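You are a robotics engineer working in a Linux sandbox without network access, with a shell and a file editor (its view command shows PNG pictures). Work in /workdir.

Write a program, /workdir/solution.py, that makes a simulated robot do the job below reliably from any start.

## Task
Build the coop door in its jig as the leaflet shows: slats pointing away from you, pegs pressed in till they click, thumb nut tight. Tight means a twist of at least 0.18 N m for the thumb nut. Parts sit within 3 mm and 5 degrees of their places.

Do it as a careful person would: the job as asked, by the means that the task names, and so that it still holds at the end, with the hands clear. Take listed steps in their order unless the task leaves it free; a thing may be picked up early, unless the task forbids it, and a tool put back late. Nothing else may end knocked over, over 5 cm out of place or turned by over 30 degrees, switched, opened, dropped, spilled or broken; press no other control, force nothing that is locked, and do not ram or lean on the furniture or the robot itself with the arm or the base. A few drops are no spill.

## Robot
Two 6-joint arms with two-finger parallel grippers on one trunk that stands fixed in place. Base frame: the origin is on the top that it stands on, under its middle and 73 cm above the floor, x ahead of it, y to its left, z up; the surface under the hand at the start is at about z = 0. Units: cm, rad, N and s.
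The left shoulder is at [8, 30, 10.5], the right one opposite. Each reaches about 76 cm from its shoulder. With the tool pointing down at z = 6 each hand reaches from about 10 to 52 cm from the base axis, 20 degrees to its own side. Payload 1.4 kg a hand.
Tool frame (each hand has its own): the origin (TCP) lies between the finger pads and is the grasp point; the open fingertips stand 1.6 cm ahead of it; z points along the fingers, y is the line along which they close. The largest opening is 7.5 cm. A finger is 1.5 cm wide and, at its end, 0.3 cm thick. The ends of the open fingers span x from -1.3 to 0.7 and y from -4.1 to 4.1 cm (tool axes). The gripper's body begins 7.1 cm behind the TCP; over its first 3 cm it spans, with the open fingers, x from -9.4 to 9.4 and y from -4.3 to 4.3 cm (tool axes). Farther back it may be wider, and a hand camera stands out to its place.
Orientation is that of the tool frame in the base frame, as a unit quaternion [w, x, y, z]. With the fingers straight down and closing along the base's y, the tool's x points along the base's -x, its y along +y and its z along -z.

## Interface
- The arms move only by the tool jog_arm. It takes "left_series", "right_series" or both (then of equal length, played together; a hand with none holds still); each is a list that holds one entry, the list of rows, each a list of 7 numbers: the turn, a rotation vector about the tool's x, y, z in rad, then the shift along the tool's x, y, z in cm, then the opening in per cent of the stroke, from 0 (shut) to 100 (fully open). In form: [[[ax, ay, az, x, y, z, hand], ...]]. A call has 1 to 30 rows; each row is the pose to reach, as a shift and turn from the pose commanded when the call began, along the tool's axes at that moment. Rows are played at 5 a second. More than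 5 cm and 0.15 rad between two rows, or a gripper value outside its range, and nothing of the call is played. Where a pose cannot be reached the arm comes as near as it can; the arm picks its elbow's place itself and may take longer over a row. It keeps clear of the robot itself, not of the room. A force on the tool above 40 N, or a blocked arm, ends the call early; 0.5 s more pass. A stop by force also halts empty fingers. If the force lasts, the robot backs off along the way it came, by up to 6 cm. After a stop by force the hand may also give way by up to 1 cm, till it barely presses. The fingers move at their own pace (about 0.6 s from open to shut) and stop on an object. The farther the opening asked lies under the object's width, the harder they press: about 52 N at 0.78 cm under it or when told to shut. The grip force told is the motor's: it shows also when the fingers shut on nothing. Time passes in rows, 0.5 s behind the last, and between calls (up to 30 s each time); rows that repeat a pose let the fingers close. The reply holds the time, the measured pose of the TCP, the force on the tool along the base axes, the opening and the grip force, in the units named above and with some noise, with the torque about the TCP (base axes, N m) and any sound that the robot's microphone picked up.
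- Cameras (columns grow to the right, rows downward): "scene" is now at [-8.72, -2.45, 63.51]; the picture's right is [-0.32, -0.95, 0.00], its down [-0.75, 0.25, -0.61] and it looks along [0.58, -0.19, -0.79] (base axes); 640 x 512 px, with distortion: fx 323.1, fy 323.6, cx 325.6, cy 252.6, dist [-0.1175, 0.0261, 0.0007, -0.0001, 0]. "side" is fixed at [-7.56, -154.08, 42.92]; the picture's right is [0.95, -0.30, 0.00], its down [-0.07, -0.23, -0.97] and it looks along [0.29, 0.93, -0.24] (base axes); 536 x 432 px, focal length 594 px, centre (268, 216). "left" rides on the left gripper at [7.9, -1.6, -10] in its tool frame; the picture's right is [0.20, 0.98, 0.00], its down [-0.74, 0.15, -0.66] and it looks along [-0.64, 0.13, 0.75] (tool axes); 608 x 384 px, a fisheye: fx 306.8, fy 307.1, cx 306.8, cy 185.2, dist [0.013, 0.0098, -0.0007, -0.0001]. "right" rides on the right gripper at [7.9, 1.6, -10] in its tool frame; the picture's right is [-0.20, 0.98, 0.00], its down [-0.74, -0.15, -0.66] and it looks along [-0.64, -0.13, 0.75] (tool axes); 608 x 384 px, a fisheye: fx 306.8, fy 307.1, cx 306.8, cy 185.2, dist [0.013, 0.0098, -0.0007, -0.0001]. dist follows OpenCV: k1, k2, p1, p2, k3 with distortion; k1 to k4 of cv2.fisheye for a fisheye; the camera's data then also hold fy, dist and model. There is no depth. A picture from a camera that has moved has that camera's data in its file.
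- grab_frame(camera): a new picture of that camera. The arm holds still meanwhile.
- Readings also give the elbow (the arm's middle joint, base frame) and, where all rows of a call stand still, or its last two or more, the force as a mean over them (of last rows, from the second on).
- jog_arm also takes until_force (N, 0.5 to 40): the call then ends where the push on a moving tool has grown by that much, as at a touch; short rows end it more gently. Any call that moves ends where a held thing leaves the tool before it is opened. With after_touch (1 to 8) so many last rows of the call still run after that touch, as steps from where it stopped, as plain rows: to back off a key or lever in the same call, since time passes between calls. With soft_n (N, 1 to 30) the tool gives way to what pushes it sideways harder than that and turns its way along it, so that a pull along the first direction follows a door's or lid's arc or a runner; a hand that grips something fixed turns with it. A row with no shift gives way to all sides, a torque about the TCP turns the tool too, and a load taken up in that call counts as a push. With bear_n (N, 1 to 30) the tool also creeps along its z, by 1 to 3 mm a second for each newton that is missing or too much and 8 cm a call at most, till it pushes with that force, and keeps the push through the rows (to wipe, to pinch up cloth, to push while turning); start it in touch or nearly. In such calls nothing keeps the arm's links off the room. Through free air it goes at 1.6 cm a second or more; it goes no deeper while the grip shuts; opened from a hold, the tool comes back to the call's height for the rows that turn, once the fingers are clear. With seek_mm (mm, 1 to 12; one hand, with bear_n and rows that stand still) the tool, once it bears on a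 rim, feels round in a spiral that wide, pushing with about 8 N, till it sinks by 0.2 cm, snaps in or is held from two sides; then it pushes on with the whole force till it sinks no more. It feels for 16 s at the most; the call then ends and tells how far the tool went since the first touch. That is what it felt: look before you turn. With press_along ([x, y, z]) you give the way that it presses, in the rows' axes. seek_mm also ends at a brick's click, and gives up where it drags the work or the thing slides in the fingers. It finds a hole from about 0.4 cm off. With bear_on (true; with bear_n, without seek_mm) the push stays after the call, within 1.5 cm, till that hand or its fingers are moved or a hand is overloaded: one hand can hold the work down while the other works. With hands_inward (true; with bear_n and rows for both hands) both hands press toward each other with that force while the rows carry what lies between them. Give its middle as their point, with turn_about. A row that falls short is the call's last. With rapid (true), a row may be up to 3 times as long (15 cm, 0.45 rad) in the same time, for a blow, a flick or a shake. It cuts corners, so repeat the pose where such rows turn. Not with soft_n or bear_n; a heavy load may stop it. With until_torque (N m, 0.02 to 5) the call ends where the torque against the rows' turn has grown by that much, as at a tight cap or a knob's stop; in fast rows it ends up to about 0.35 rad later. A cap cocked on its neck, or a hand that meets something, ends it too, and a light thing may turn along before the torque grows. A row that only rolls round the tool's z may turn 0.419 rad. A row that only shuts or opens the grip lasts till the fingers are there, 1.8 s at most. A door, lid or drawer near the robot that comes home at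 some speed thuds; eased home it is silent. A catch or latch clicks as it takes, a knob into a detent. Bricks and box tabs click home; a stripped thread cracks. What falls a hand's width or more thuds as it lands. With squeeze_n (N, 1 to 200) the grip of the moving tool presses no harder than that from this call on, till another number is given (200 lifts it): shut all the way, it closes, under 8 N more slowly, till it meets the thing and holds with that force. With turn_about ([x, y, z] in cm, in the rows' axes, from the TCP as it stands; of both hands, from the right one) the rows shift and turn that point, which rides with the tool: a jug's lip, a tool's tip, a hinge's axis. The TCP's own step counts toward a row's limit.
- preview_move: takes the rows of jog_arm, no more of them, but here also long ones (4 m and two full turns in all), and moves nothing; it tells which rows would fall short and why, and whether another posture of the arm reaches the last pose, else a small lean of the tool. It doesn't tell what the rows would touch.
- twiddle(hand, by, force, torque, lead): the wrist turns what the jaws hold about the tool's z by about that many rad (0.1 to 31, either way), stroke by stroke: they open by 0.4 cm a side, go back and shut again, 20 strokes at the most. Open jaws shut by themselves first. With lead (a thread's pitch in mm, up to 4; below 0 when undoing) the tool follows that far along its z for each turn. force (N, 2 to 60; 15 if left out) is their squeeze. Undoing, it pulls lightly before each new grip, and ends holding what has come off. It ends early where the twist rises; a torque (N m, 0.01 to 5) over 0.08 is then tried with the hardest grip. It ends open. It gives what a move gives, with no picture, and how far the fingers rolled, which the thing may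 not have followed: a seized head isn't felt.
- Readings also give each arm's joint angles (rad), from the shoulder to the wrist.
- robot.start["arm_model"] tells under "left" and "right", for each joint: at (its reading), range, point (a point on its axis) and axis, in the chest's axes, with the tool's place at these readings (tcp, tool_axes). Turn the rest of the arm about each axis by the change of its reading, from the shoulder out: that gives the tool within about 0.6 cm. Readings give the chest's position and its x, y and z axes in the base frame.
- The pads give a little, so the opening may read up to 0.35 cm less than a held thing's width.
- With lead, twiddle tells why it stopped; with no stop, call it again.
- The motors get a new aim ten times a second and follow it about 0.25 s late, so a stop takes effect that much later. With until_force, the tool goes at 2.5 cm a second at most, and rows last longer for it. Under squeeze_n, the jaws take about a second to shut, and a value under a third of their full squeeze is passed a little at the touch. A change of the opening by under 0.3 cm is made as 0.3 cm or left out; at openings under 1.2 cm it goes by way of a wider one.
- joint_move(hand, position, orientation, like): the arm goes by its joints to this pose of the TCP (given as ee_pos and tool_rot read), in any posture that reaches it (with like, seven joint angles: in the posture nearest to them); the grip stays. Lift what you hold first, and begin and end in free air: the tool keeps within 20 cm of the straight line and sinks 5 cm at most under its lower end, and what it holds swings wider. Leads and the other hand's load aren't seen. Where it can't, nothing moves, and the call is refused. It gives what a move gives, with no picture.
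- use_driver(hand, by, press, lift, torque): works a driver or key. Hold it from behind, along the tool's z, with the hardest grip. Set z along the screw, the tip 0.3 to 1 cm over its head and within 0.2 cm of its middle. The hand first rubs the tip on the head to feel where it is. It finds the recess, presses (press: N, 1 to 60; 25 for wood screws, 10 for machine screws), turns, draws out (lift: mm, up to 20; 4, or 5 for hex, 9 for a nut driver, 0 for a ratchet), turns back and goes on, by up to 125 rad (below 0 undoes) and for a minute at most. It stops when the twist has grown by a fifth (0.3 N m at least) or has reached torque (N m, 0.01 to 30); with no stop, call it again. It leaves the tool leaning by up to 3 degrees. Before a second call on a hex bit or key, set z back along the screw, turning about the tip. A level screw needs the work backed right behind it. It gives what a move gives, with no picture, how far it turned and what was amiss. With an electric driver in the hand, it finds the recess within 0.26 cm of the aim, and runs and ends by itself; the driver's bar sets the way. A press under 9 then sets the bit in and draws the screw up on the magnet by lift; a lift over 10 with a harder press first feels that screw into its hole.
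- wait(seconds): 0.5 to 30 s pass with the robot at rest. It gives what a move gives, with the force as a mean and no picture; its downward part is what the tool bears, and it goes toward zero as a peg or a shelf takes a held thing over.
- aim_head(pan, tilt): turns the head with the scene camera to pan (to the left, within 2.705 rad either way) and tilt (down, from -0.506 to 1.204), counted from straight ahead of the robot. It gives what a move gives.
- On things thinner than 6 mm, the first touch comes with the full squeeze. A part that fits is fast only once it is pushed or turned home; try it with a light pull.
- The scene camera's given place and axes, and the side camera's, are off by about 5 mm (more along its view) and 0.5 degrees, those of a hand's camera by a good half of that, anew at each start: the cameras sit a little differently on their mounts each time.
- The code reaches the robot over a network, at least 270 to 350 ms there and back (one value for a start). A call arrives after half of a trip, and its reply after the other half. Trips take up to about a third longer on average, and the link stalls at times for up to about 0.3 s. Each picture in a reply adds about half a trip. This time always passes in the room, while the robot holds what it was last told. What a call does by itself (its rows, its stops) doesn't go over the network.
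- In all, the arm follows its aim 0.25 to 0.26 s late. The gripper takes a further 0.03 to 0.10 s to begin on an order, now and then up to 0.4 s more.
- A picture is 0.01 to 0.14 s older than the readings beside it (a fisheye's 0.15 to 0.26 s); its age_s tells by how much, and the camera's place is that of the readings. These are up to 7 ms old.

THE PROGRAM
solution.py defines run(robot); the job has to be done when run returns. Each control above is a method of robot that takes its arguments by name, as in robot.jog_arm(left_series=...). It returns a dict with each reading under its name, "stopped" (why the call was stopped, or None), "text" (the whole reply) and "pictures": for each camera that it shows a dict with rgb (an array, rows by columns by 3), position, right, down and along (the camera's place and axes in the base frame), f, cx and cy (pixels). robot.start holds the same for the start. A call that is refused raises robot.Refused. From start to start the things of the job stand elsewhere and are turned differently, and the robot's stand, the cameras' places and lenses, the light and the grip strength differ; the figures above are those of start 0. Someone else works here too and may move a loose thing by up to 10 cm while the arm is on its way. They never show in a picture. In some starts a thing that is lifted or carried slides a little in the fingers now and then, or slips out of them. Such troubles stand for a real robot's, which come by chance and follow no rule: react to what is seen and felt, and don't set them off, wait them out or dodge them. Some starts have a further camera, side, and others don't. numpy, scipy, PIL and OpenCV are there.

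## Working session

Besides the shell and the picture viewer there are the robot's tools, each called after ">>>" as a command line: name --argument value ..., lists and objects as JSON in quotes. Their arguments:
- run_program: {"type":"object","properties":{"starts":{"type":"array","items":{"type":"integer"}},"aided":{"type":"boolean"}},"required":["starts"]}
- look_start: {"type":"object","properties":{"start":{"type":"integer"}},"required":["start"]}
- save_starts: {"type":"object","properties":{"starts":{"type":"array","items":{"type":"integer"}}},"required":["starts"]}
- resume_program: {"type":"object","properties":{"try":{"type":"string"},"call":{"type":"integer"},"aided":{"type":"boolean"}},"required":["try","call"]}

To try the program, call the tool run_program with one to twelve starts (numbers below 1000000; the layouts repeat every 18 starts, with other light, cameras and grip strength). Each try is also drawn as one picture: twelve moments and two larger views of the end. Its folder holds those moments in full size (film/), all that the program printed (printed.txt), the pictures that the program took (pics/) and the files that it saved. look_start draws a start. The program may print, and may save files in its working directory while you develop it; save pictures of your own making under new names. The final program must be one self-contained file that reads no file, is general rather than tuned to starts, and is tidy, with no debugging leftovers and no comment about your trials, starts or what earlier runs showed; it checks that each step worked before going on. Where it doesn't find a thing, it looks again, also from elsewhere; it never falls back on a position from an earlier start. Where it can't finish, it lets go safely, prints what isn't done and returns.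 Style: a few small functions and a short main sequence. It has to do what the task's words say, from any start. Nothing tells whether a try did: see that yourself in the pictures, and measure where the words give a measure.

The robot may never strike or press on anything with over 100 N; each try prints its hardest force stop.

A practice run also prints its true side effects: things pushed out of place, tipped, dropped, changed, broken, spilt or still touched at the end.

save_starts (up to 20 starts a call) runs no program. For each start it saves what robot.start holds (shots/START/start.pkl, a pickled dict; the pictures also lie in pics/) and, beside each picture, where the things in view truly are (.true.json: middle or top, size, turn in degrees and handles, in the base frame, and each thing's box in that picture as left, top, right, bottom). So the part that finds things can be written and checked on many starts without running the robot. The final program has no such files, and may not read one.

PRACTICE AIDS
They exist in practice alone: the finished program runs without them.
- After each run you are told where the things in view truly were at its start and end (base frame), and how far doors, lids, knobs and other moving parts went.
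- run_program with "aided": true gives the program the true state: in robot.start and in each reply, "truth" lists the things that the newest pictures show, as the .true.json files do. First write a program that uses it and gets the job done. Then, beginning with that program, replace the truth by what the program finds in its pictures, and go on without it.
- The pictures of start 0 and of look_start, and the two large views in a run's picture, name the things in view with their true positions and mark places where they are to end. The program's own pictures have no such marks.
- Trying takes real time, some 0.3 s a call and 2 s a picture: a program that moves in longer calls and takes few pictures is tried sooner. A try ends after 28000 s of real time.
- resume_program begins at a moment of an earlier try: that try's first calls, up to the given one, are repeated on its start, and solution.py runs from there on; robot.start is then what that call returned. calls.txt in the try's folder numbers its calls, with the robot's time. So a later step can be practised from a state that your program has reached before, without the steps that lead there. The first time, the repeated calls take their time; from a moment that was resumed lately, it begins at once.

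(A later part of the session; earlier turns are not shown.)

```bash
cd /workdir && sed -n 520,960p solution.py
```

```text
    q, lens = np.array([view.q for view in views]), views[0]
    weight, rays, seen, trust = arm.weight(q), lens.ray(pixels), np.unique(mark), np.ones(len(sights))
    tied = seen[seen < len(anchors)]

    def misses(errors):
        eyes = (arm.true(q, errors, weight) @ arm.eye(errors))[which]
        way = np.einsum("nij,nj->ni", eyes[:, :3, :3], rays)
        far = (marks[mark, 2] - eyes[:, 2, 3]) / way[:, 2]
        share = trust / far ** 4
        for axis in (0, 1):
            spots = eyes[:, axis, 3] + far * way[:, axis]
            marks[seen, axis] = np.bincount(mark, share * spots)[seen] / np.bincount(mark, share)[seen]
        return lens.project(np.einsum("nji,nj->ni", eyes[:, :3, :3], marks[mark] - eyes[:, :3, 3])) - pixels

    def residuals(x):
        dots = misses(x * SPREAD) * np.sqrt(trust)[:, None]
        ties = (marks[tied, :2] - anchors[tied, :2]) / anchors[tied, 2:] * np.sqrt(np.minimum(np.bincount(mark, trust)[tied], 1))[:, None]
        fingers = lens.project(carry(inv(arm.eye(x * SPREAD)), FINGERTIPS)) - tips
        return np.r_[dots.ravel() / 0.7, ties.ravel(), fingers.ravel() / 0.7, x]

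    for scale in (6, 2, 1.2):
        arm.errors = SPREAD * least_squares(residuals, arm.errors / SPREAD, max_nfev=3).x
        trust = 1 / (1 + (norm(misses(arm.errors), axis=1) / scale) ** 2)
    return norm(misses(arm.errors), axis=1)


def calibrate(arm, views, holes, doubt):
    """Fits the arm's errors to the dots in its views, taking them in one by one. The first ones show the known holes."""
    marks, sights, tips = holes.copy(), np.zeros((0, 4)), find_fingertips(arm, views)
    anchors = np.c_[holes[:, :2], np.full(len(holes), doubt)]
    for number, view in enumerate(views):
        view.pose = arm.true(view.q) @ arm.eye()
        dots = find_dots(view, view.ground(view.centre - [0, 70], SLAT_THICK))
        dots = dots[(dots[:, 2] < FRAME_TOP) | (holes[0, 2] > BLOCK_TOP)]
        seen = view.ground(dots[:, :2], dots[:, 2])
        pairs = match_dots(seen, marks, *((5.0, 1.7) if len(sights) < 8 else (2.0, 0.8 + doubt)))
        for dot, place, mark in zip(dots, seen, pairs):
            if mark < 0 and dot[2] != FRAME_TOP:
                mark, marks = len(marks), np.r_[marks, [place]]
            if mark >= 0:
                sights = np.r_[sights, [[number, mark, *dot[:2]]]]
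        misses = fit_errors(arm, views, sights, marks, anchors, tips) if len(sights) > 2 else np.full(len(sights), 9.0)
    for view in views:
        view.pose = arm.true(view.q) @ arm.eye()
    if len(set(sights[misses < 2, 1]) & set(range(len(holes)))) < len(holes) / 2:
        arm.errors = np.zeros(len(SPREAD))
        raise Lost


# ---------------------------------------------------------------- finding things

LYING = np.array([3, 3, 0, 0, 0, 0.5])      # how far a fit may shift and turn a thing that lies flat


def outline(view, pieces, M):
    """Points on a thing's outline as the camera sees it (in the thing's axes), with their outward picture normals."""
    eye, points, normals = view.pose[:3, 3], [], []
    shadows = [((carry(M, p) - eye)[:, :2] / np.maximum(eye[2] - carry(M, p)[:, 2:], 0.1)).astype(np.float32) for p in pieces]
    spacing = np.clip(np.ptp(np.concatenate(pieces)) / 30, 0.2, 0.6)
    for piece, shadow in zip(pieces, shadows):
        hull = piece[cv2.convexHull(shadow, returnPoints=False)[:, 0]]
        for a, b in zip(hull, np.roll(hull, -1, 0)):
            count = int(np.ceil(norm(b - a) / spacing))
            for point in a + (b - a) * ((np.arange(count) + 0.5) / count)[:, None]:
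                way = carry(M, [point])[0] - eye
                if not any(cv2.pointPolygonTest(cv2.convexHull(other), tuple(way[:2] / max(-way[2], 0.1)), False) > 0
                           for other in shadows if other is not shadow):
                    points.append(point)
                    normals.append((b - a) / norm(b - a))
    points = np.array(points)
    along = view.pixel(carry(M, points + 0.01 * np.array(normals))) - view.pixel(carry(M, points))
    return points, along[:, ::-1] * [-1, 1] / norm(along, axis=1, keepdims=True)


def find_edges(view, kind, pixels, normals, reach):
    """How far out along each normal the kind's colour ends, whether that place is in view and whether it ends there."""
    steps = np.arange(-np.ceil(reach) - 3, np.ceil(reach) + 3.1, 0.5)
    tones, clear = view.sample(pixels[:, None] + steps[:, None] * normals[:, None])
    inside, weights = tones[:, :3].mean(1), [0.4 if kind.tones[0] else 0, 1, 1]
    alike = clear[:, 0] & (kind.likeness(*inside.T) > 0.5)
    own = np.median(inside[alike], 0) if alike.sum() > 3 else kind.tones
    contrast = (own - tones[:, -3:].mean(1)) * weights
    contrast = np.where(clear[:, -1:] & (norm(contrast, axis=1, keepdims=True) > 0.04), contrast, kind.tones * weights)
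    size = np.maximum(norm(contrast, axis=1), 0.06)
    drop = -ndimage.gaussian_filter1d((tones * weights * contrast[:, None]).sum(2) / size[:, None] ** 2, 2, axis=1, order=1)
    clear = ndimage.minimum_filter1d(clear, 7, axis=1)
    rows, at = np.arange(len(pixels)), (drop * clear * np.exp(-0.5 * (steps / reach) ** 2))[:, 4:-4].argmax(1) + 4
    before, peak, after = (drop[rows, at + i] for i in (-1, 0, 1))
    shift = steps[at] + 0.5 * np.clip((after - before) / np.maximum(2 * (2 * peak - before - after), 1e-9), -1, 1)
    within = kind.likeness(*(sum(tones[rows, np.maximum(at - i, 0)] for i in (4, 5, 6)) / 3).T)
    return shift, clear[:, len(steps) // 2], clear[rows, at] & (peak > 0.04) & (within > 0.3)


def find_hole(view, M, reach=0.7, step=0.04):
    """The middle of a dark round hole near the origin of M, in its plane; None if none is in clear view."""
    x, y = np.mgrid[-reach - 0.8:reach + 0.8:step, -reach - 0.8:reach + 0.8:step]
    points = carry(M, np.dstack([x, y, 0 * x]))
    tones, clear = view.sample(view.pixel(points))
    light, r = np.exp(tones[..., 0]), np.hypot(*np.ogrid[-19:20, -19:20]) * step
    core, ring = (cv2.filter2D(light, -1, np.float32(part / part.sum())) for part in (r < 0.35, (r > 0.55) & (r < 0.75)))
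    best = np.unravel_index(np.where(np.hypot(x, y) < reach, core / ring, 9).argmin(), x.shape)
    away = np.hypot(x - x[best], y - y[best])
    if core[best] > 0.65 * ring[best] or not clear[away < 0.6].all():
        return None
    dark = ramp(light, 0.8 * ring[best], 0.5 * (ring[best] + core[best])) * (away < 0.62)
    return (points * dark[..., None]).sum((0, 1)) / dark.sum()


def fit_pose(view, kind, guess, freedom=LYING, reaches=(1.0, 0.5, 0.25, 0.15), holed=True):
    """Moves a thing's pose till its outline and holes lie on the picture's.

    Returns the pose, the share of the outline in view, and the share of that which the picture bears out.
    """
    x, M = np.zeros(6), guess
    for reach in reaches:
        points, normals = outline(view, kind.pieces, M)
        pixels = view.pixel(carry(M, points))
        scale = view.focal[0] / np.median(norm(carry(M, points) - view.pose[:3, 3], axis=1))
        shift, shown, found = find_edges(view, kind, pixels, normals, max(reach * scale, 2))
        if found.sum() < 6:
            return M, shown.mean(), 0.0
        targets = (pixels + shift[:, None] * normals)[found]
        holes = [(hole, find_hole(view, M @ pose(hole))) for hole in kind.holes if holed and reach < 0.3]
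        holes = np.reshape([pair for pair in holes if pair[1] is not None], (-1, 2, 3))

        def residuals(x):
            M = guess @ pose(*(x * freedom).reshape(2, 3))
            edges = ((view.pixel(carry(M, points[found])) - targets) * normals[found]).sum(1)
            edges /= (1 + (edges / max(0.8, 0.4 * reach * scale)) ** 2) ** 0.25
            return np.r_[edges, 8 * (view.pixel(carry(M, holes[:, 0])) - view.pixel(holes[:, 1])).ravel(), x]

        x = least_squares(residuals, x, max_nfev=8).x
        M = guess @ pose(*(x * freedom).reshape(2, 3))
    found[found] = np.abs(residuals(x)[:found.sum()]) < max(1.1, (0.07 + kind.length / 300) * scale)
    ends = np.abs(points[:, 1]) < 0.47 * kind.width
    agreed = [(found & shown & part).sum() / max((shown & part).sum(), 1) for part in (True, ends)]
    return M, min(shown.mean(), 2 * shown[ends].mean()), min(agreed[0], agreed[1] + 0.15)


def stands_out(view, kind, M):
    """How much more of the kind's colour lies within a thing's outline (in its worst piece) than just round it."""
    hulls = [cv2.convexHull(np.int32(16 * view.pixel(carry(M, piece)))) for piece in kind.pieces]
    masks = [cv2.fillConvexPoly(np.zeros(view.clear.shape, np.uint8), hull, 1, shift=4) > 0 for hull in hulls]
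    away = cv2.distanceTransform(np.uint8(~np.any(masks, 0)), cv2.DIST_L2, 3)
    ring = (away > 1.5) & (away < 2.5 + 0.4 * view.focal[0] / norm(M[:3, 3] - view.pose[:3, 3]))
    shares = [kind.likeness(*view.tones[part & (view.clear > 0)].T) for part in masks + [ring]]
    shares = [share.mean() if len(share) else 0.5 for share in shares]
    return min(shares[:-1]) - shares[-1]


def candidates(view, kind, level):
    """Rough poses at which the kind's footprint matches its colour in the view from above."""
    step, eye = np.clip(kind.width / 8, 0.2, 0.5), view.pose[:3, 3]
    reach = 2.0 * (eye[2] - level)
    low, high = np.maximum(TABLE[0], eye[:2] - reach), np.minimum(TABLE[1], eye[:2] + reach)
    points, tones, clear = view.plan(low, high, level + kind.height / 2, step)
    clear &= norm(points[..., :2] - eye[:2], axis=2) < reach
    votes = np.float32((kind.likeness(*np.moveaxis(tones, -1, 0)) - 0.4) * clear)
    half = int((kind.length / 2 + 2.5) / step)
    yaws = np.arange(0, 360 if kind is PEG else min(kind.period, 180), min(45, 140 / kind.length))
    scores = []
    for yaw in yaws:
        shape = np.zeros((2 * half + 1,) * 2, np.uint8)
        for piece in kind.pieces:
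            corners = carry(flat(0, 0, 0, yaw), piece)[:, 1::-1] / step + half
            cv2.fillConvexPoly(shape, cv2.convexHull(np.int32(16 * corners)), 1, shift=4)
        away = ndimage.distance_transform_edt(1 - shape) * step
        ring = (away > 0.3) & (away < 0.4 + 3 * step)
        scores.append(cv2.filter2D(votes, -1, np.float32(shape / shape.sum() - ring / ring.sum()), borderType=cv2.BORDER_CONSTANT))
    best, turn, found = np.max(scores, 0), np.argmax(scores, 0), []
    while best.max() > 0.38 and len(found) < 12:
        at = np.unravel_index(best.argmax(), best.shape)
        found.append(flat(*points[at][:2], level, yaws[turn[at]]))
        local = np.abs(carry(inv(found[-1]), points))
        best[(local[..., 0] < 0.5 * kind.length + 0.5) & (local[..., 1] < 0.5 * kind.width + 0.8)] = 0
    return found


def same(kind, M, other):
    """Whether two things of a kind can't lie at both of these poses."""
    x, y, z = np.abs((inv(M) @ other)[:3, 3])
    return x < 0.7 * kind.length and y < 0.8 * kind.width and z < 1


def find(view, kind, level=0.0):
    """All things of this kind that lie at the level in good view."""
    fits, found = [], []
    for guess in candidates(view, kind, level):
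        for turn in np.arange(0.0, kind.period, 180):
            M, shown, agreed = fit_pose(view, kind, guess @ about(2, turn))
            holes = sum(find_hole(view, M @ pose(hole), 0.3) is not None for hole in kind.holes)
            if shown > kind.least_shown and agreed > 0.6 and holes >= kind.least_holes:
                fits.append(((agreed + stands_out(view, kind, M)) / 2, M))
    for score, M in sorted(fits, key=lambda fit: -fit[0]):
        if score > kind.least_score and not any(same(kind, M, other.pose) or same(kind, other.pose, M) for other in found):
            found.append(Thing(kind, M, norm(M[:3, 3] - view.pose[:3, 3]) / score ** 3))
    return found


def largest_patch(view, low, height, gap, test):
    """The points of a level plane that make the largest patch whose tones pass the test, bridging gaps of some cells."""
    points, tones, clear = view.plan(low, TABLE[1], height, 0.25)
    passed = ndimage.binary_opening(clear & test(*np.moveaxis(cv2.GaussianBlur(tones, (0, 0), 0.7), -1, 0)))
    labels, count = ndimage.label(ndimage.binary_dilation(passed, iterations=gap))
    labels *= passed
    return points[labels == 1 + np.bincount(labels.ravel())[1:].argmax()][:, :2] if count else np.zeros((0, 2))


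def find_frame(view):
    """The pose of the red door frame, its long side across x; None if it isn't in full view."""
    patch = largest_patch(view, TABLE[0], FRAME_TOP, 1, lambda light, red, yellow: red > 0.27)
    middle, sides, angle = cv2.minAreaRect(np.float32(patch))
    return flat(*middle, 0, wrap(angle, 90)) if np.abs(np.sort(sides) - [23, 32]).max() < 2.5 else None


def find_leaflet(view, frame):
    """The pose of the pale leaflet that leans behind the jig, from its foot; None if it isn't in view."""
    patch = largest_patch(view, frame[:2, 3] + [13, -45], 0, 6,
                          lambda light, red, yellow: (light > -0.1) & (abs(red + 0.095) < 0.04) & (abs(yellow + 0.135) < 0.045))
    if len(patch) < 2000:
        return None
    front = np.percentile(patch[:, 0], 0.5)
    foot = patch[patch[:, 0] < front + 4, 1]
    return flat(front - 0.5, (foot.min() + foot.max()) / 2) @ about(1, LEAFLET_LEAN)


# ---------------------------------------------------------------- planning

def gaps(points, solids):
    """Each point's distance from the nearest solid (a pose, and points whose bounding box it fills)."""
    least, spread = np.full(points.shape[:-1], 8.0), points.reshape(-1, 3)
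    low, high = spread.min(0) - 8, spread.max(0) + 8
    for M, corners in solids:
        if (carry(M, corners).min(0) < high).all() and (carry(M, corners).max(0) > low).all():
            out = np.abs(carry(inv(M), points) - (corners.min(0) + corners.max(0)) / 2) - np.ptp(corners, axis=0) / 2
            least = np.minimum(least, norm(np.maximum(out, 0), axis=-1) + np.minimum(out.max(-1), 0))
    return least


def skin(kind):
    """Points along the edges of a kind's bounding box."""
    corners = box(*np.transpose([kind.points.min(0), kind.points.max(0)]))
    return np.concatenate(np.linspace(corners[:4], corners[4:], int(kind.length / 1.2) + 2))


def clearance(arm, q, opening, solids, cargo=np.zeros((0, 3)), tips_free=0.0):
    """The least room round the arm, its hand and its cargo (points in the tool frame) at each set of joint angles.

    The lowest 'tips_free' cm of room over the table are not asked of the fingers and the cargo.
    """
    near = np.r_[finger_points(opening, 3).reshape(-1, 3), cargo]
    balls = np.r_[np.c_[near, np.zeros(len(near))], BODY, [[*arm.mount[:3, 3] + [0.6, 0, -0.7], 1.9]]]
    places = carry(arm.stand(arm.errors), arm.chain(q)[1])
    links = np.stack([places[:, 4], places[:, 3], 0.7 * places[:, 3] + 0.3 * places[:, 2]], 1)
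    points = np.concatenate([carry(arm.true(q), balls[:, :3]), links], 1)
    floor = points[..., 2] + np.r_[np.full(len(near), tips_free), np.zeros(points.shape[1] - len(near))]
    upper_arm = norm(points[:, :, None] - np.linspace(places[:, 1], places[:, 2], 8, axis=1)[:, None], axis=3).min(2) - 4.5
    room = np.min([gaps(points, solids), floor, WALL - points[..., 1], upper_arm], 0) - np.r_[balls[:, 3], 3.8, 3.8, 3.2]
    return room.min(1) - 3 * (np.abs(q[:, None] - arm.barred).max(2) < 0.15).any(1)


def leeway(arm, q):
    """How far the nearest joint is from the end of its range, in degrees."""
    return np.degrees(np.minimum(q - arm.limits[0], arm.limits[1] - q).min(-1))


def route(arm, end, solids, cargo):
    """Joint waypoints to the joint angles 'end': straight there if that is clear, else over the top or drawn in."""
    ends = np.array([arm.q, end])
    poses, worst = arm.true(ends), []
    tops = [arm.solve(up(np.maximum(height - poses[:, 2, 3], 0)) @ poses, ends)[0] for height in (8, 10, 12, 14, 16)]
    routes = [[end]] + [[*top, end] for top in tops]
    routes += [[top[0], *(np.r_[q[0], 0.1, 1.6, 1.1, q[4:]] for q in top), top[1], end] for top in tops[::2]]
    rooms = clearance(arm, ends, arm.opening, solids, cargo)
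    for waypoints in routes:
        rows = np.array(arm.rows(waypoints, 1.2))
        wanted = (rooms - 0.2 + 0.15 * norm(arm.true(rows)[:, None, :3, 3] - poses[:, :3, 3], axis=2)).min(1)
        worst.append((clearance(arm, rows, arm.opening, solids, cargo) - np.minimum(wanted, 2)).min())
        if worst[-1] > 0:
            break
    return routes[int(np.argmax(worst))]


def rate(arm, tools, opening, solids):
    """How good each tool pose is to work at: room round it (1 cm counts in full), joint range, an open elbow. Below 0 is unfit."""
    q, reached = arm.solve(tools)
    above, also = arm.solve(up(HOVER) @ tools, q)
    score, good = np.full(len(tools), -9.0), reached & also
    if good.any():
        room = clearance(arm, q[good], opening, solids, tips_free=0.9)
        room = np.minimum(room, clearance(arm, (q + above)[good] / 2, opening, solids))
        score[good] = np.minimum(room, 1) + 12 * np.minimum(room - 0.25, 0)
        score[good] -= 0.3 * ramp(np.minimum(leeway(arm, q), leeway(arm, above))[good], 12, 0) + 0.8 * ramp(q[good, 2], 2.52, 2.66)
    return score


def grips(places, gap, yaws, tilts, leans=0):
    """Tool poses, in a thing's axes, for every mix of places along it, yaws, tilts and leans, with a gap under the fingers."""
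    x, yaw, tilt, lean = combos(places, yaws, tilts, leans)
    tools = flat(x, 0, 0, yaw) @ about(0, lean) @ pinch(0, 0, 0, 0, tilt)
    return up(gap - carry(tools, finger_points(2.2).reshape(-1, 3))[..., 2].min(1)) @ tools


HOVER = 3.5
HEAD = carry(PEG_LYING, [[0, 0, 3.2]])[0]
# The grips with which each kind is built in, best first, and those that only serve to lay it down elsewhere.
WORK_GRIPS = {BRACE: grips(0, 0.3, [0, 180], [15, 25, 5]), SLAT: grips(-4, 0.2, 0, [15, 8, 22]),
              PEG: grips(HEAD[0], 0.05, 0, 42), BUTTON: grips(0, 0.2, [0, 180], [10, 0, 20]),
              NUT: tool(0, 0, 2.2, np.arange(22.5, 360, 45))}
SPARE_GRIPS = {BRACE: grips([0, -3, 3, -6, 6], 0.35, [0, 180], [0, 20, 35, -15]),
               SLAT: grips([0, -3, 3, -6, 6], 0.3, [0, 180], [0, 20, 35]),
               PEG: np.r_[grips(HEAD[0], 0.05, [0, 180, 20, -20, 160, -160, 40, -40, 140, -140], [0, 15, -20, 30, 44], [0, -20, 20]),
                          grips(0.7, -0.05, [0, 180, 20, -20, 160, -160, 40, -40, 140, -140], [0, 15, 30]),
                          grips(0, -0.1, [90, -90], [0, 15, -15, 30, 44])],
               BUTTON: np.r_[grips([0, -2, 2], 0.25, [0, 180, 25, -25, 155, -155], [0, 20, -20, 35, 44]),
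                             grips(0, 0.25, [90, -90], [0, 20, 35, 44])],
               NUT: grips(0, 0.3, np.arange(22.5, 360, 45), [0, 20, -20, 35, 44])}


def span(kind, grip):
    """The opening that just takes in a kind between the fingers of a grip."""
    pieces = [carry(inv(grip), piece) - PAD for piece in kind.pieces]
    steps = np.linspace(0, 1, int(3 * kind.length))[:, None, None, None]
    x, y, _ = np.concatenate([(p + steps * (p[:, None] - p)).reshape(-1, 3) for p in pieces]).T
    return 2 * np.abs(y[np.abs(x) < 0.8]).max()


class Plan:
    """How to take a thing: the arm, the grip in the thing's axes, the opening, and the spot to lay or drag it to, if any."""

    def __init__(self, score, arm=None, grip=None, opening=None, spot=None, drag=False):
        self.score, self.arm, self.grip, self.opening, self.spot, self.drag = score, arm, grip, opening, spot, drag


def best_of(plans):
    return max(plans, key=lambda plan: plan.score)


def plan_grip(arm, kind, M, solids):
    """The best work grip on a thing at M."""
    work, opening = WORK_GRIPS[kind], kind.width + 1.3
    score = rate(arm, M @ work, opening, solids) - np.linspace(0, 0.03, len(work))
    return Plan(score.max(), arm, work[score.argmax()], opening)


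def free_spots(arm, kind, solids):
    """Free places on the table where the arm could take such a thing with a work grip, and their scores."""
    bearing, radius, turn = combos(np.arange(-100, 91, 5), np.arange(22, 46, 3), np.arange(-90, 91, 30 if kind.length < 9 else 15))
    spots = flat(*(arm.base[:2, None] + radius * [np.cos(np.radians(bearing)), np.sin(np.radians(bearing))]), 0, bearing + turn)
    points = carry(spots, skin(kind))
    inland = np.minimum(points[..., :2] - TABLE[0], TABLE[1] - points[..., :2]).min((1, 2)) - 4
    room = np.minimum(gaps(points, solids).min(1), inland)
    keep = np.argsort(np.random.default_rng(0).random(len(room)) - np.minimum(room, 3.5))[:min(500, (room > 1).sum())]
    worth = np.minimum(room[keep] / 3, rate(arm, spots[keep] @ WORK_GRIPS[kind][0], kind.width + 1.3, solids))
    return spots[keep][worth > 0.3], worth[worth > 0.3]


def plan_relay(builder, arms, kind, M, solids):
    """The best way for one of the arms to move a thing from M to a spot from which the builder can build it in."""
    (spots, worth), spare, best = free_spots(builder, kind, solids), SPARE_GRIPS[kind], Plan(-9)
    spans = np.round([span(kind, grip) for grip in spare], 1)
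    awkward = (np.abs(spare[:, 0, 1]) * 0.6 * (kind is not NUT) + np.abs(spare[:, 2, 1]) * 1.2 + (1 + spare[:, 2, 2]) / 2
               + np.abs(carry(spare, [PAD])[:, 0, 0] - HEAD[0] * (kind is PEG)) / 30)
    for arm, margin in [(arm, margin) for arm in arms for margin in (1.3, 0.6) if len(spots)]:
        openings, taking = np.minimum(spans + margin + (arm.side == "left"), 7.5), np.zeros(len(spare))
        for opening in np.unique(openings):
            taking[openings == opening] = rate(arm, M @ spare[openings == opening], opening, solids)
        taking = np.minimum(taking, margin - 0.3) - awkward
        for i in np.argsort(-taking)[:12]:
            if taking[i] > best.score + 0.05:
                laying = np.minimum(rate(arm, spots @ spare[i], openings[i], solids), worth)
                score = taking[i] + np.minimum(laying - 0.5, 0) + 0.2 * (laying - 1) - norm(spots[:, :2, 3] - M[:2, 3], axis=1) / 300
                best = best_of([best, Plan(score.max(), arm, spare[i], openings[i], spots[score.argmax()])])
    return best


def plan_drag(arm, kind, M, solids):
    """The best way to draw a thing a little toward free room and into reach, with the fingers' ends on its top."""
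    ways = flat(*circle(1, 16).T[..., None] * [0.5, 1.5, 3])
    rooms = gaps(carry(ways @ M, skin(kind)), solids).min(2)
    far = norm((ways[:, -1] @ M)[:, :2, 3] - arm.base[:2], axis=1)
    gains = np.minimum(rooms, [0.3, 1, 2.5]) @ [5, 1, 0.4] - np.maximum(far - 42, 0) / 5
    places = HEAD[0] if kind is PEG else kind.length * np.array([0, -0.15, 0.15, -0.3, 0.3, -0.4, 0.4])
    touches = up(kind.height) @ grips(places, 0, np.arange(0, 360, 20), [0, 15, 30, 44])
    awkward = (1 + touches[:, 2, 2]) / 2 + np.abs(touches[:, 0, 3]) / 30 + np.abs(touches[:, 0, 1]) * (kind is PEG)
    touching, plans = rate(arm, M @ touches, 0.9, solids), []
    for i in np.argsort(-gains)[:5]:
        score = np.minimum(touching, rate(arm, ways[i, -1] @ M @ touches, 0.9, solids)) - awkward + gains[i] - gains.max()
        plans.append(Plan(score.max() / 2 - 1.8, arm, touches[score.argmax()], 0.9, ways[i, -1] @ M, True))
    return best_of(plans)


def lookouts(arm, points, solids, near, screens=()):
    """Joint angles from which the hand's camera shows the points: past the screens, close, steep and like 'near' first."""
    yaw, tilt, slant, far = combos(np.arange(0, 360, 20), [-15, 0, 20, 40], [15, 27, 40], [16, 20, 25, 31])
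    aims = arm.mount[:3, 3] * [1, 0, 1] + far[:, None] * np.c_[-np.sin(np.radians(slant)), 0 * far, np.cos(np.radians(slant))]
    tools = tool(*points.mean(0), yaw, tilt) @ pose(-aims)
    shown = arm.lens.sample(arm.lens.project(carry(inv(tools @ arm.eye()), points)))[1].mean(1)
    score = 4 * shown - far / 20 - np.maximum(tilt + slant - 20, 0) / 50 - norm((tools - near)[:, :3, :3], axis=(1, 2)) / 4
    rays = np.linspace(points.mean(0), (tools @ arm.eye())[:, :3, 3], 20)[2:8]
    score += np.minimum(gaps(rays, screens).min(0), 1.5)
    q, reached = arm.solve(tools)
    score, q = score[reached], q[reached]
    if len(q):
        score += 5 * np.minimum(clearance(arm, q, 7.5, solids) - 1.8, 0)
    return q[np.argsort(-score)]


# ---------------------------------------------------------------- the bench: what lies where

POLE, FOOT, FOOT_PLATE = box((-5, 5), (-5, 5), (0, 12)), box((-4.5, 4.5), (-4.5, 4.5), (0, 15)), box((-4, 4), (-10, 10), (0, 0.4))
OVER_PLATE = box((-4, 4), (-10, 10), (3, 4.5))      # where the robot doesn't let a hand go
PARKED = {"left": [0, -0.3, 1.6, 0.6, 1.57, 0], "right": [-1.3, -0.3, 1.6, 0.6, 1.57, 0]}
# Views for measuring an arm and searching the table: bearing and distance from its foot, height, yaw from the bearing, tilt.
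FRAME_VIEWS = [(4, -7, 14, -20, 0), (4, -5, 14, 0, 12), (8, -3, 12, -60, 0), (-5, -3, 12, 70, 0), (0, -1, 12, -95, -25),
               (5, 2, 12, 95, -35), (0, 3, 12, 0, 38)]      # bearing and distance count from the frame's
TABLE_VIEWS = {"right": [(-12, 24, 14, 0, 0), (-20, 42, 13, 0, 20), (-15, 48, 13, 40, 25), (-28, 32, 12, -80, 0), (-35, 46, 13, 0, 30),
                         (-35, 52, 13, 0, 25), (-38, 24, 13, 0, 5), (-48, 38, 12, 70, 25), (-55, 42, 13, 0, 15), (-45, 52, 11, -20, 25),
                         (-62, 24, 14, 0, 0), (-75, 32, 12, -80, 20), (-82, 36, 12, 0, 30), (-92, 24, 13, 0, 0), (-60, 26, 12, 90, 0),
                         (-20, 22, 12, -90, 0), (40, 18, 13, -60, 0), (30, 22, 13, 90, 0)],
               "left": [(-20, 24, 14, 0, 5), (-35, 30, 14, 0, 0), (-5, 22, 14, 0, 0), (-5, 36, 12, 0, 30), (-10, 42, 13, 0, 10),
                        (-20, 36, 13, -70, 0), (-12, 30, 11, -95, -10), (-30, 26, 13, 60, 10), (-28, 40, 10, 20, 40), (-42, 36, 13, 0, 0)]}


class Bench:
    def __init__(self, robot):
        self.robot, self.things, self.frame, self.stud = robot, [], None, None
        self.held, self.standing, self.in_doubt = None, None, False
        self.right, self.left = self.arms = Arm(robot, "right"), Arm(robot, "left")
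        self.stands = [(flat(0, 0), POLE)] + [(flat(*arm.base[:2]), part) for arm in self.arms for part in (FOOT, FOOT_PLATE)]
        self.fixed = list(self.stands)

    def all(self, kind):
        return [thing for thing in self.things if thing.kind is kind]

    def level(self, M):
        """The height at which a thing lies at this place: on the door's slats or on the table."""
        return DOOR_TOP * (np.abs((inv(self.frame) @ M)[:2, 3]) < [14, 12]).all()

    def solids(self, but=None):
        """What the arms keep clear of, but for one thing. What bears that one counts as lower, to let the fingers down to it."""
```

```bash
cd /workdir && sed -n 960,1290p solution.py
```

```text
        """What the arms keep clear of, but for one thing. What bears that one counts as lower, to let the fingers down to it."""
        level = but.pose[2, 3] if but else 0
        return ([(up(-0.9 * (carry(M, corners)[:, 2].max() < level + 0.05)) @ M, corners) for M, corners in self.fixed]
                + [(flat(*arm.base[:2]), OVER_PLATE) for arm in self.arms]
                + [(thing.pose, piece) for thing in self.things if thing is not but for piece in thing.kind.pieces])

    def go(self, arm, end, cargo=np.zeros((0, 3)), settle=False):
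        """Takes an arm to joint angles, after parking the other one."""
        other = self.left if arm is self.right else self.right
        if end is not PARKED[arm.side]:
            self.park(other)
        for _ in range(3):
            if arm.follow(route(arm, end, self.solids(), cargo), settle=settle):
                return
            arm.barred = np.r_[arm.barred, [arm.q]]
            arm.move(up(3) @ arm.aim(), 1.0)
        arm.barred = np.r_[arm.barred, [end]]
        raise Lost

    def travel(self, arm, goal, cargo=np.zeros((0, 3)), settle=False):
        end = arm.solve(goal)[0]
        if np.abs((arm.true(end) - goal) * [20, 20, 20, 1]).max() > 1:
            raise Lost
        self.go(arm, end, cargo, settle)

    def park(self, arm):
        if np.abs(arm.q - PARKED[arm.side]).max() > 0.05:
            self.go(arm, PARKED[arm.side])

    def snap(self, arm):
        view = arm.snap()
        view.balance(arm.tone)
        hide_hand(view, view.pose @ inv(arm.eye()), arm.read("gripper_width"))
        return view

    def notice(self, view, kinds, level=0.0):
        """Brings the list of things up to date with what a picture shows at a level. Returns those things."""
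        shown, lowest = [], level + 0.05 if view.fisheye else FRAME_TOP      # the head looks over the jig's low rim
        for corners in [carry(*solid) for solid in self.fixed]:
            if corners[:, 2].max() > lowest:
                view.hide(corners)
        for kind in kinds:
            for new in [new for new in find(view, kind, level) if self.level(new.pose) == level]:
                old = [thing for thing in self.all(kind) if thing not in shown and same(kind, new.pose, thing.pose)]
                surer = [thing for thing in old if thing.doubt < 0.7 * new.doubt and norm((thing.pose - new.pose)[:3, 3]) < 1.5]
                shown.append(surer[0] if surer else new)
                self.things = [thing for thing in self.things if thing not in old] + shown[-1:]
            for thing in self.all(kind):
                middle = 0.6 * skin(kind) + 0.4 * kind.points.mean(0)
                tones, clear = view.sample(view.pixel(carry(thing.pose, middle))[None])
                near = norm(thing.pose[:3, 3] - view.pose[:3, 3]) < 1.7 * view.pose[2, 3] and abs(thing.pose[2, 3] - level) < 1
                if thing not in shown and near and clear.mean() > 0.9 and kind.likeness(*tones[0].T).mean() < 0.15:
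                    self.things.remove(thing)
        return shown

    def overview(self, pan=-0.25, tilt=0.92):
        """A picture of the head's camera, with the arms out of the way."""
        for arm in self.arms:
            self.park(arm)
        self.robot.aim_head(pan=pan, tilt=tilt)
        view = View(self.robot.grab_frame(camera="scene")["pictures"]["scene"])
        view.balance(table_tone(view))
        return view

    def find_jig(self):
        for pan, tilt in ((-0.25, 0.92), (-0.5, 0.8), (0, 1.0)):
            view = self.overview(pan, tilt)
            frame = find_frame(view)
            leaflet = None if frame is None else find_leaflet(view, frame)
            if leaflet is not None:
                self.frame, self.things = frame, []
                self.fixed = self.stands + [(frame, part) for part in JIG] + [(leaflet, LEAFLET)]
                self.notice(view, [BRACE, SLAT])
                if self.all(SLAT):
                    return
        raise Trouble("the frame, the leaflet and the slats aren't to be seen")

    def tour(self, arm):
        """Pictures of the hand's camera from stations round the arm's foot; the right one's begin with the frame."""
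        x, y = self.frame[:2, 3] - arm.base[:2]
        first = list(np.add(FRAME_VIEWS, [np.degrees(np.arctan2(y, x)), np.hypot(x, y), 0, 0, 0])) if arm is self.right else []
        arm.opening = 7.5
        for bearing, radius, height, yaw, tilt in first + TABLE_VIEWS[arm.side]:
            x, y = arm.base[:2] + radius * np.array([np.cos(np.radians(bearing)), np.sin(np.radians(bearing))])
            q, reached = arm.solve(tool(x, y, height, bearing + yaw, tilt))
            if reached and clearance(arm, q[None], 7.5, self.fixed)[0] > 2:
                self.go(arm, q, settle=True)
                yield arm.snap()

    def measure(self, arm, holes, doubt):
        """Fits an arm's errors on a tour. Returns the tour's pictures."""
        views = list(self.tour(arm))
        arm.tone = np.median([table_tone(view) for view in views], 0)
        for view in views:
            view.balance(arm.tone)
        calibrate(arm, views, holes, doubt)
        for view in views:
            hide_hand(view, view.pose @ inv(arm.eye()), 7.5)
        return views

    def survey(self):
        """Finds the jig and the parts, and measures both arms' errors."""
        self.find_jig()
        holes = np.concatenate([carry(thing.pose, SLAT.holes) for thing in self.all(SLAT)])
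        for view in self.measure(self.left, holes, 0.7):
            self.notice(view, [SLAT])
        for view in self.measure(self.right, carry(self.frame, HOLES), 0.03):
            self.notice(view, [BRACE, PEG, BUTTON, NUT, BLOCK])

    def search(self, kind, count):
        """Looks all over the table for so many things of a kind."""
        self.things = [thing for thing in self.things if thing.kind is not kind]
        self.notice(self.overview(), [BRACE, SLAT])
        for arm in self.arms:
            for view in self.tour(arm) if len(self.all(kind)) < count else []:
                view.balance(arm.tone)
                hide_hand(view, view.pose @ inv(arm.eye()), 7.5)
                self.notice(view, [kind] if kind in SMALL else [], DOOR_TOP)
                self.notice(view, KINDS)

    def inspect(self, kind, guesses):
        """Looks at a part that was just built in. Returns its pose, fitted from the best of the guesses."""
        arm = self.right
        arm.opening = 7.5
        stations = lookouts(arm, carry(guesses[0], skin(kind)), self.solids(), arm.aim())
        for reaches in ((0.4, 0.25, 0.15), (1.0, 0.5, 0.25, 0.15)):
            self.go(arm, stations[0], settle=True)
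            view = self.snap(arm)
            fits = [fit_pose(view, kind, guess, LYING, reaches, kind is SLAT) for guess in guesses]
            M, _, agreed = max(fits, key=lambda fit: fit[2])
            if agreed > 0.4:
                return M
            stations = stations[np.abs(stations - stations[0]).max(1) > 0.5]
        raise Trouble(f"the {kind.name} isn't to be seen at its place")

    def look(self, arm, thing, near):
        """Looks at a thing from close by. Returns it as it lies now, or None if it is gone."""
        arm.opening = 7.5
        stations = lookouts(arm, carry(thing.pose, skin(thing.kind)), self.solids(), near, self.fixed)
        level = self.level(thing.pose) if thing.kind in SMALL else 0
        kinds = KINDS if arm is self.right and not level else [thing.kind]
        for _ in range(3):
            if len(stations):
                self.go(arm, stations[0], settle=True)
                thing.doubt = np.inf
                shown = [new for new in self.notice(self.snap(arm), kinds, level) if new.kind is thing.kind]
                apart = [norm((new.pose - thing.pose)[:3, 3]) for new in shown]
                if shown and min(apart) < 0.4 * thing.kind.length + 1:
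                    return shown[int(np.argmin(apart))]
                if thing not in self.things:
                    return None
                stations = stations[np.abs(stations - stations[0]).max(1) > 0.5]
        self.things.remove(thing)


# ---------------------------------------------------------------- taking and carrying

EMPTY = 0.35      # fingers that shut further than this hold nothing


class Held:
    """A thing in a hand: its pose in the tool frame, and the opening at which it was gripped."""

    def __init__(self, arm, kind, M):
        self.arm, self.kind, self.pose, self.width, self.seen = arm, kind, M, arm.read("gripper_width"), False

    def there(self):
        return self.arm.read("gripper_width") > EMPTY

    def tool_for(self, goal):
        """The tool pose that puts the thing at the goal."""
        return goal @ inv(self.pose)

    def where(self):
        return self.arm.where() @ self.pose


def measure_hold(bench, freedom):
    """Measures how the held thing sits in the hand, where a picture shows it. Returns the picture."""
    held = bench.held
    view = bench.snap(held.arm)
    hand = view.pose @ inv(held.arm.eye())
    M, shown, agreed = fit_pose(view, held.kind, hand @ held.pose, np.array(freedom), (0.35, 0.25, 0.15))
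    held.seen = agreed > 0.4
    if held.seen:
        held.pose = inv(hand) @ M
    return view


def take(bench, arm, kind, M, grip, opening):
    """Shuts the fingers on a thing at M, with a grip given in its axes. None if they don't find it there."""
    arm.opening = opening
    bench.travel(arm, up(HOVER) @ M @ grip)
    if arm.settle(M @ grip, within=0.2) < 0.5:
        width = arm.shut()
        held = Held(arm, kind, inv(grip) @ pose(M[:3, :3].T @ (M @ grip - arm.where())[:3, 3] * [1, 0, 1]))
        if EMPTY < width < opening - 0.15:
            bench.held = held
            return held
        arm.grip(opening)
    arm.move(up(HOVER) @ M @ grip, 1.2)


def pick(bench, thing, plan):
    """Grips a loose thing and lifts it. A long one that seems to have been shifted lengthwise gets one more look."""
    held = take(bench, plan.arm, thing.kind, thing.pose, plan.grip, plan.opening)
    if held is None:
        plan.arm.barred = np.r_[plan.arm.barred, [plan.arm.solve(thing.pose @ plan.grip)[0]]]
        raise Lost
    if thing.kind.length > 10:
        meant = held.pose
        measure_hold(bench, [0.5, 0.1, 0.05, 0, 0.002, 0.01])
        bench.in_doubt = not bench.in_doubt and (not held.seen or norm((meant - held.pose)[:3, 3]) > 0.8)
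        held.pose = meant
        if bench.in_doubt:
            let_go(bench)
            raise Lost
    bench.things.remove(thing)
    held.arm.move(up(HOVER) @ held.arm.aim(), 1.2)
    return held


def bring(bench, goal, settle=True):
    """Carries the held thing to a pose in free air."""
    held = bench.held
    if held.there():
        bench.travel(held.arm, held.tool_for(goal), carry(held.pose, skin(held.kind)), settle)
    if not held.there():
        raise Lost


def let_go(bench, margin=1.0):
    held, bench.held = bench.held, None
    held.arm.grip(min(held.width + margin, 7.5))
    held.arm.move(up(HOVER) @ held.arm.aim(), 1.2)


def lay(bench, spot):
    """Puts the held thing down on the table."""
    held = bench.held
    bring(bench, up(HOVER) @ spot, False)
    held.arm.move(held.tool_for(up(0.05) @ spot), 1.0, True)
    bench.things.append(Thing(held.kind, spot))
    let_go(bench, 1.4)


def drag(bench, thing, plan):
    """Draws a thing along the table with the fingers' ends on its top."""
    arm, begin, end = plan.arm, thing.pose @ plan.grip, plan.spot @ plan.grip
    arm.opening = plan.opening
    bench.travel(arm, up(HOVER) @ begin)
    arm.settle(up(0.4) @ begin)
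    for depth in np.arange(0.4, 1.2, 0.15):
        arm.move(up(-depth) @ begin, 0.3)
        if (arm.where() - begin)[2, 3] + depth > 0.24:
            break
    arm.move(up(-depth) @ end, 0.5)
    arm.move(flat(*(end - arm.where())[:2, 3], -depth) @ end, 0.5)
    stop = flat(*(arm.where() - end)[:2, 3]) @ end
    for height, pace in ((-0.3, 0.5), (HOVER, 1.2)):
        arm.move(up(height) @ stop, pace)
    thing.pose = pose((plan.spot - thing.pose)[:3, 3] / 2) @ thing.pose


def free_hand(bench):
    """Lays down what a hand still holds, or notes where it fell."""
    held = bench.held
    if held and held.there():
        held.arm.move(up(HOVER) @ held.arm.aim(), 1.2)
        alike = held.pose @ about(2, np.arange(0.0, 360, held.kind.period))
        held.pose = alike[norm((WORK_GRIPS[held.kind][0] @ alike)[:, :3, :3] - np.eye(3), axis=(1, 2)).argmin()]
        spots, worth = free_spots(bench.right, held.kind, bench.solids())
        score = np.minimum(rate(held.arm, held.tool_for(spots), held.width + 1.4, bench.solids()), worth)
        lay(bench, spots[(score - norm((spots - held.where())[:, :2, 3], axis=1) / 300).argmax()])
    elif held:
        level = bench.level(held.where()) if held.kind in SMALL else 0
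        bench.things.append(Thing(held.kind, flat(*held.where()[:2, 3], level, heading(held.where()))))
        bench.held = None


def make_plan(bench, thing, arms):
    solids, on_table = bench.solids(thing), thing.pose[2, 3] < 1
    plan = plan_grip(bench.right, thing.kind, thing.pose, solids) if bench.right in arms and on_table else Plan(-9)
    if plan.score < 0.25:
        plan = plan_relay(bench.right, arms, thing.kind, thing.pose, solids)
    if plan.score < -1.3:
        plan = best_of([plan] + [plan_drag(arm, thing.kind, thing.pose, solids) for arm in arms])
    if plan.arm and not plan.drag and rate(plan.arm, thing.pose @ plan.grip[None], plan.opening + 1, solids)[0] > 0.6:
        plan.opening = min(plan.opening + 1, 7.5)
    return plan


def choose(bench, kind):
    """The thing of a kind to take next, and how: one fallen on the door, one that can be built in as it lies, or the easiest to move."""
    things = sorted(bench.all(kind), key=lambda thing: norm(thing.pose[:2, 3] - bench.frame[:2, 3]))
    fallen = [thing for thing in things if thing.pose[2, 3] > 1]
    direct = [thing for thing in things if plan_grip(bench.right, kind, thing.pose, bench.solids(thing)).score > 0.25]
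    plans = [(None, Plan(-9))]
    for thing in fallen + (direct or things):
        plans.append((thing, make_plan(bench, thing, bench.arms if thing.pose[1, 3] > 0 else [bench.right])))
        if plans[-1][1].score > (-3 if thing in fallen else 0.25):
            return plans[-1]
    return max(plans, key=lambda pair: pair[1].score)


def fetch(bench, kind, count=1):
    """Takes a thing of this kind in a work grip, after laying it down more handily where that is needed.

    It first makes sure where 'count' of them lie, so that none is laid on another.
    """
    for _ in range(8):
        thing, first = choose(bench, kind)
        if first.score < -3 or len(bench.all(kind)) < count:
            bench.search(kind, count)
            count = min(count, len(bench.all(kind)))
            thing, first = choose(bench, kind)
        if first.score < -4.5:
            raise Trouble(f"no {kind.name} is to be found within reach")
        thing = bench.look(first.arm, thing, thing.pose @ first.grip)
        plan = make_plan(bench, thing, [first.arm]) if thing else Plan(-9)
        if plan.score < min(first.score, 0) - 0.4:
            continue
        if plan.drag:
            drag(bench, thing, plan)
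            continue
        held = pick(bench, thing, plan)
        if plan.spot is not None:
            lay(bench, plan.spot)
        elif abs(held.width - kind.width) < 0.65:
            return held
        else:
```

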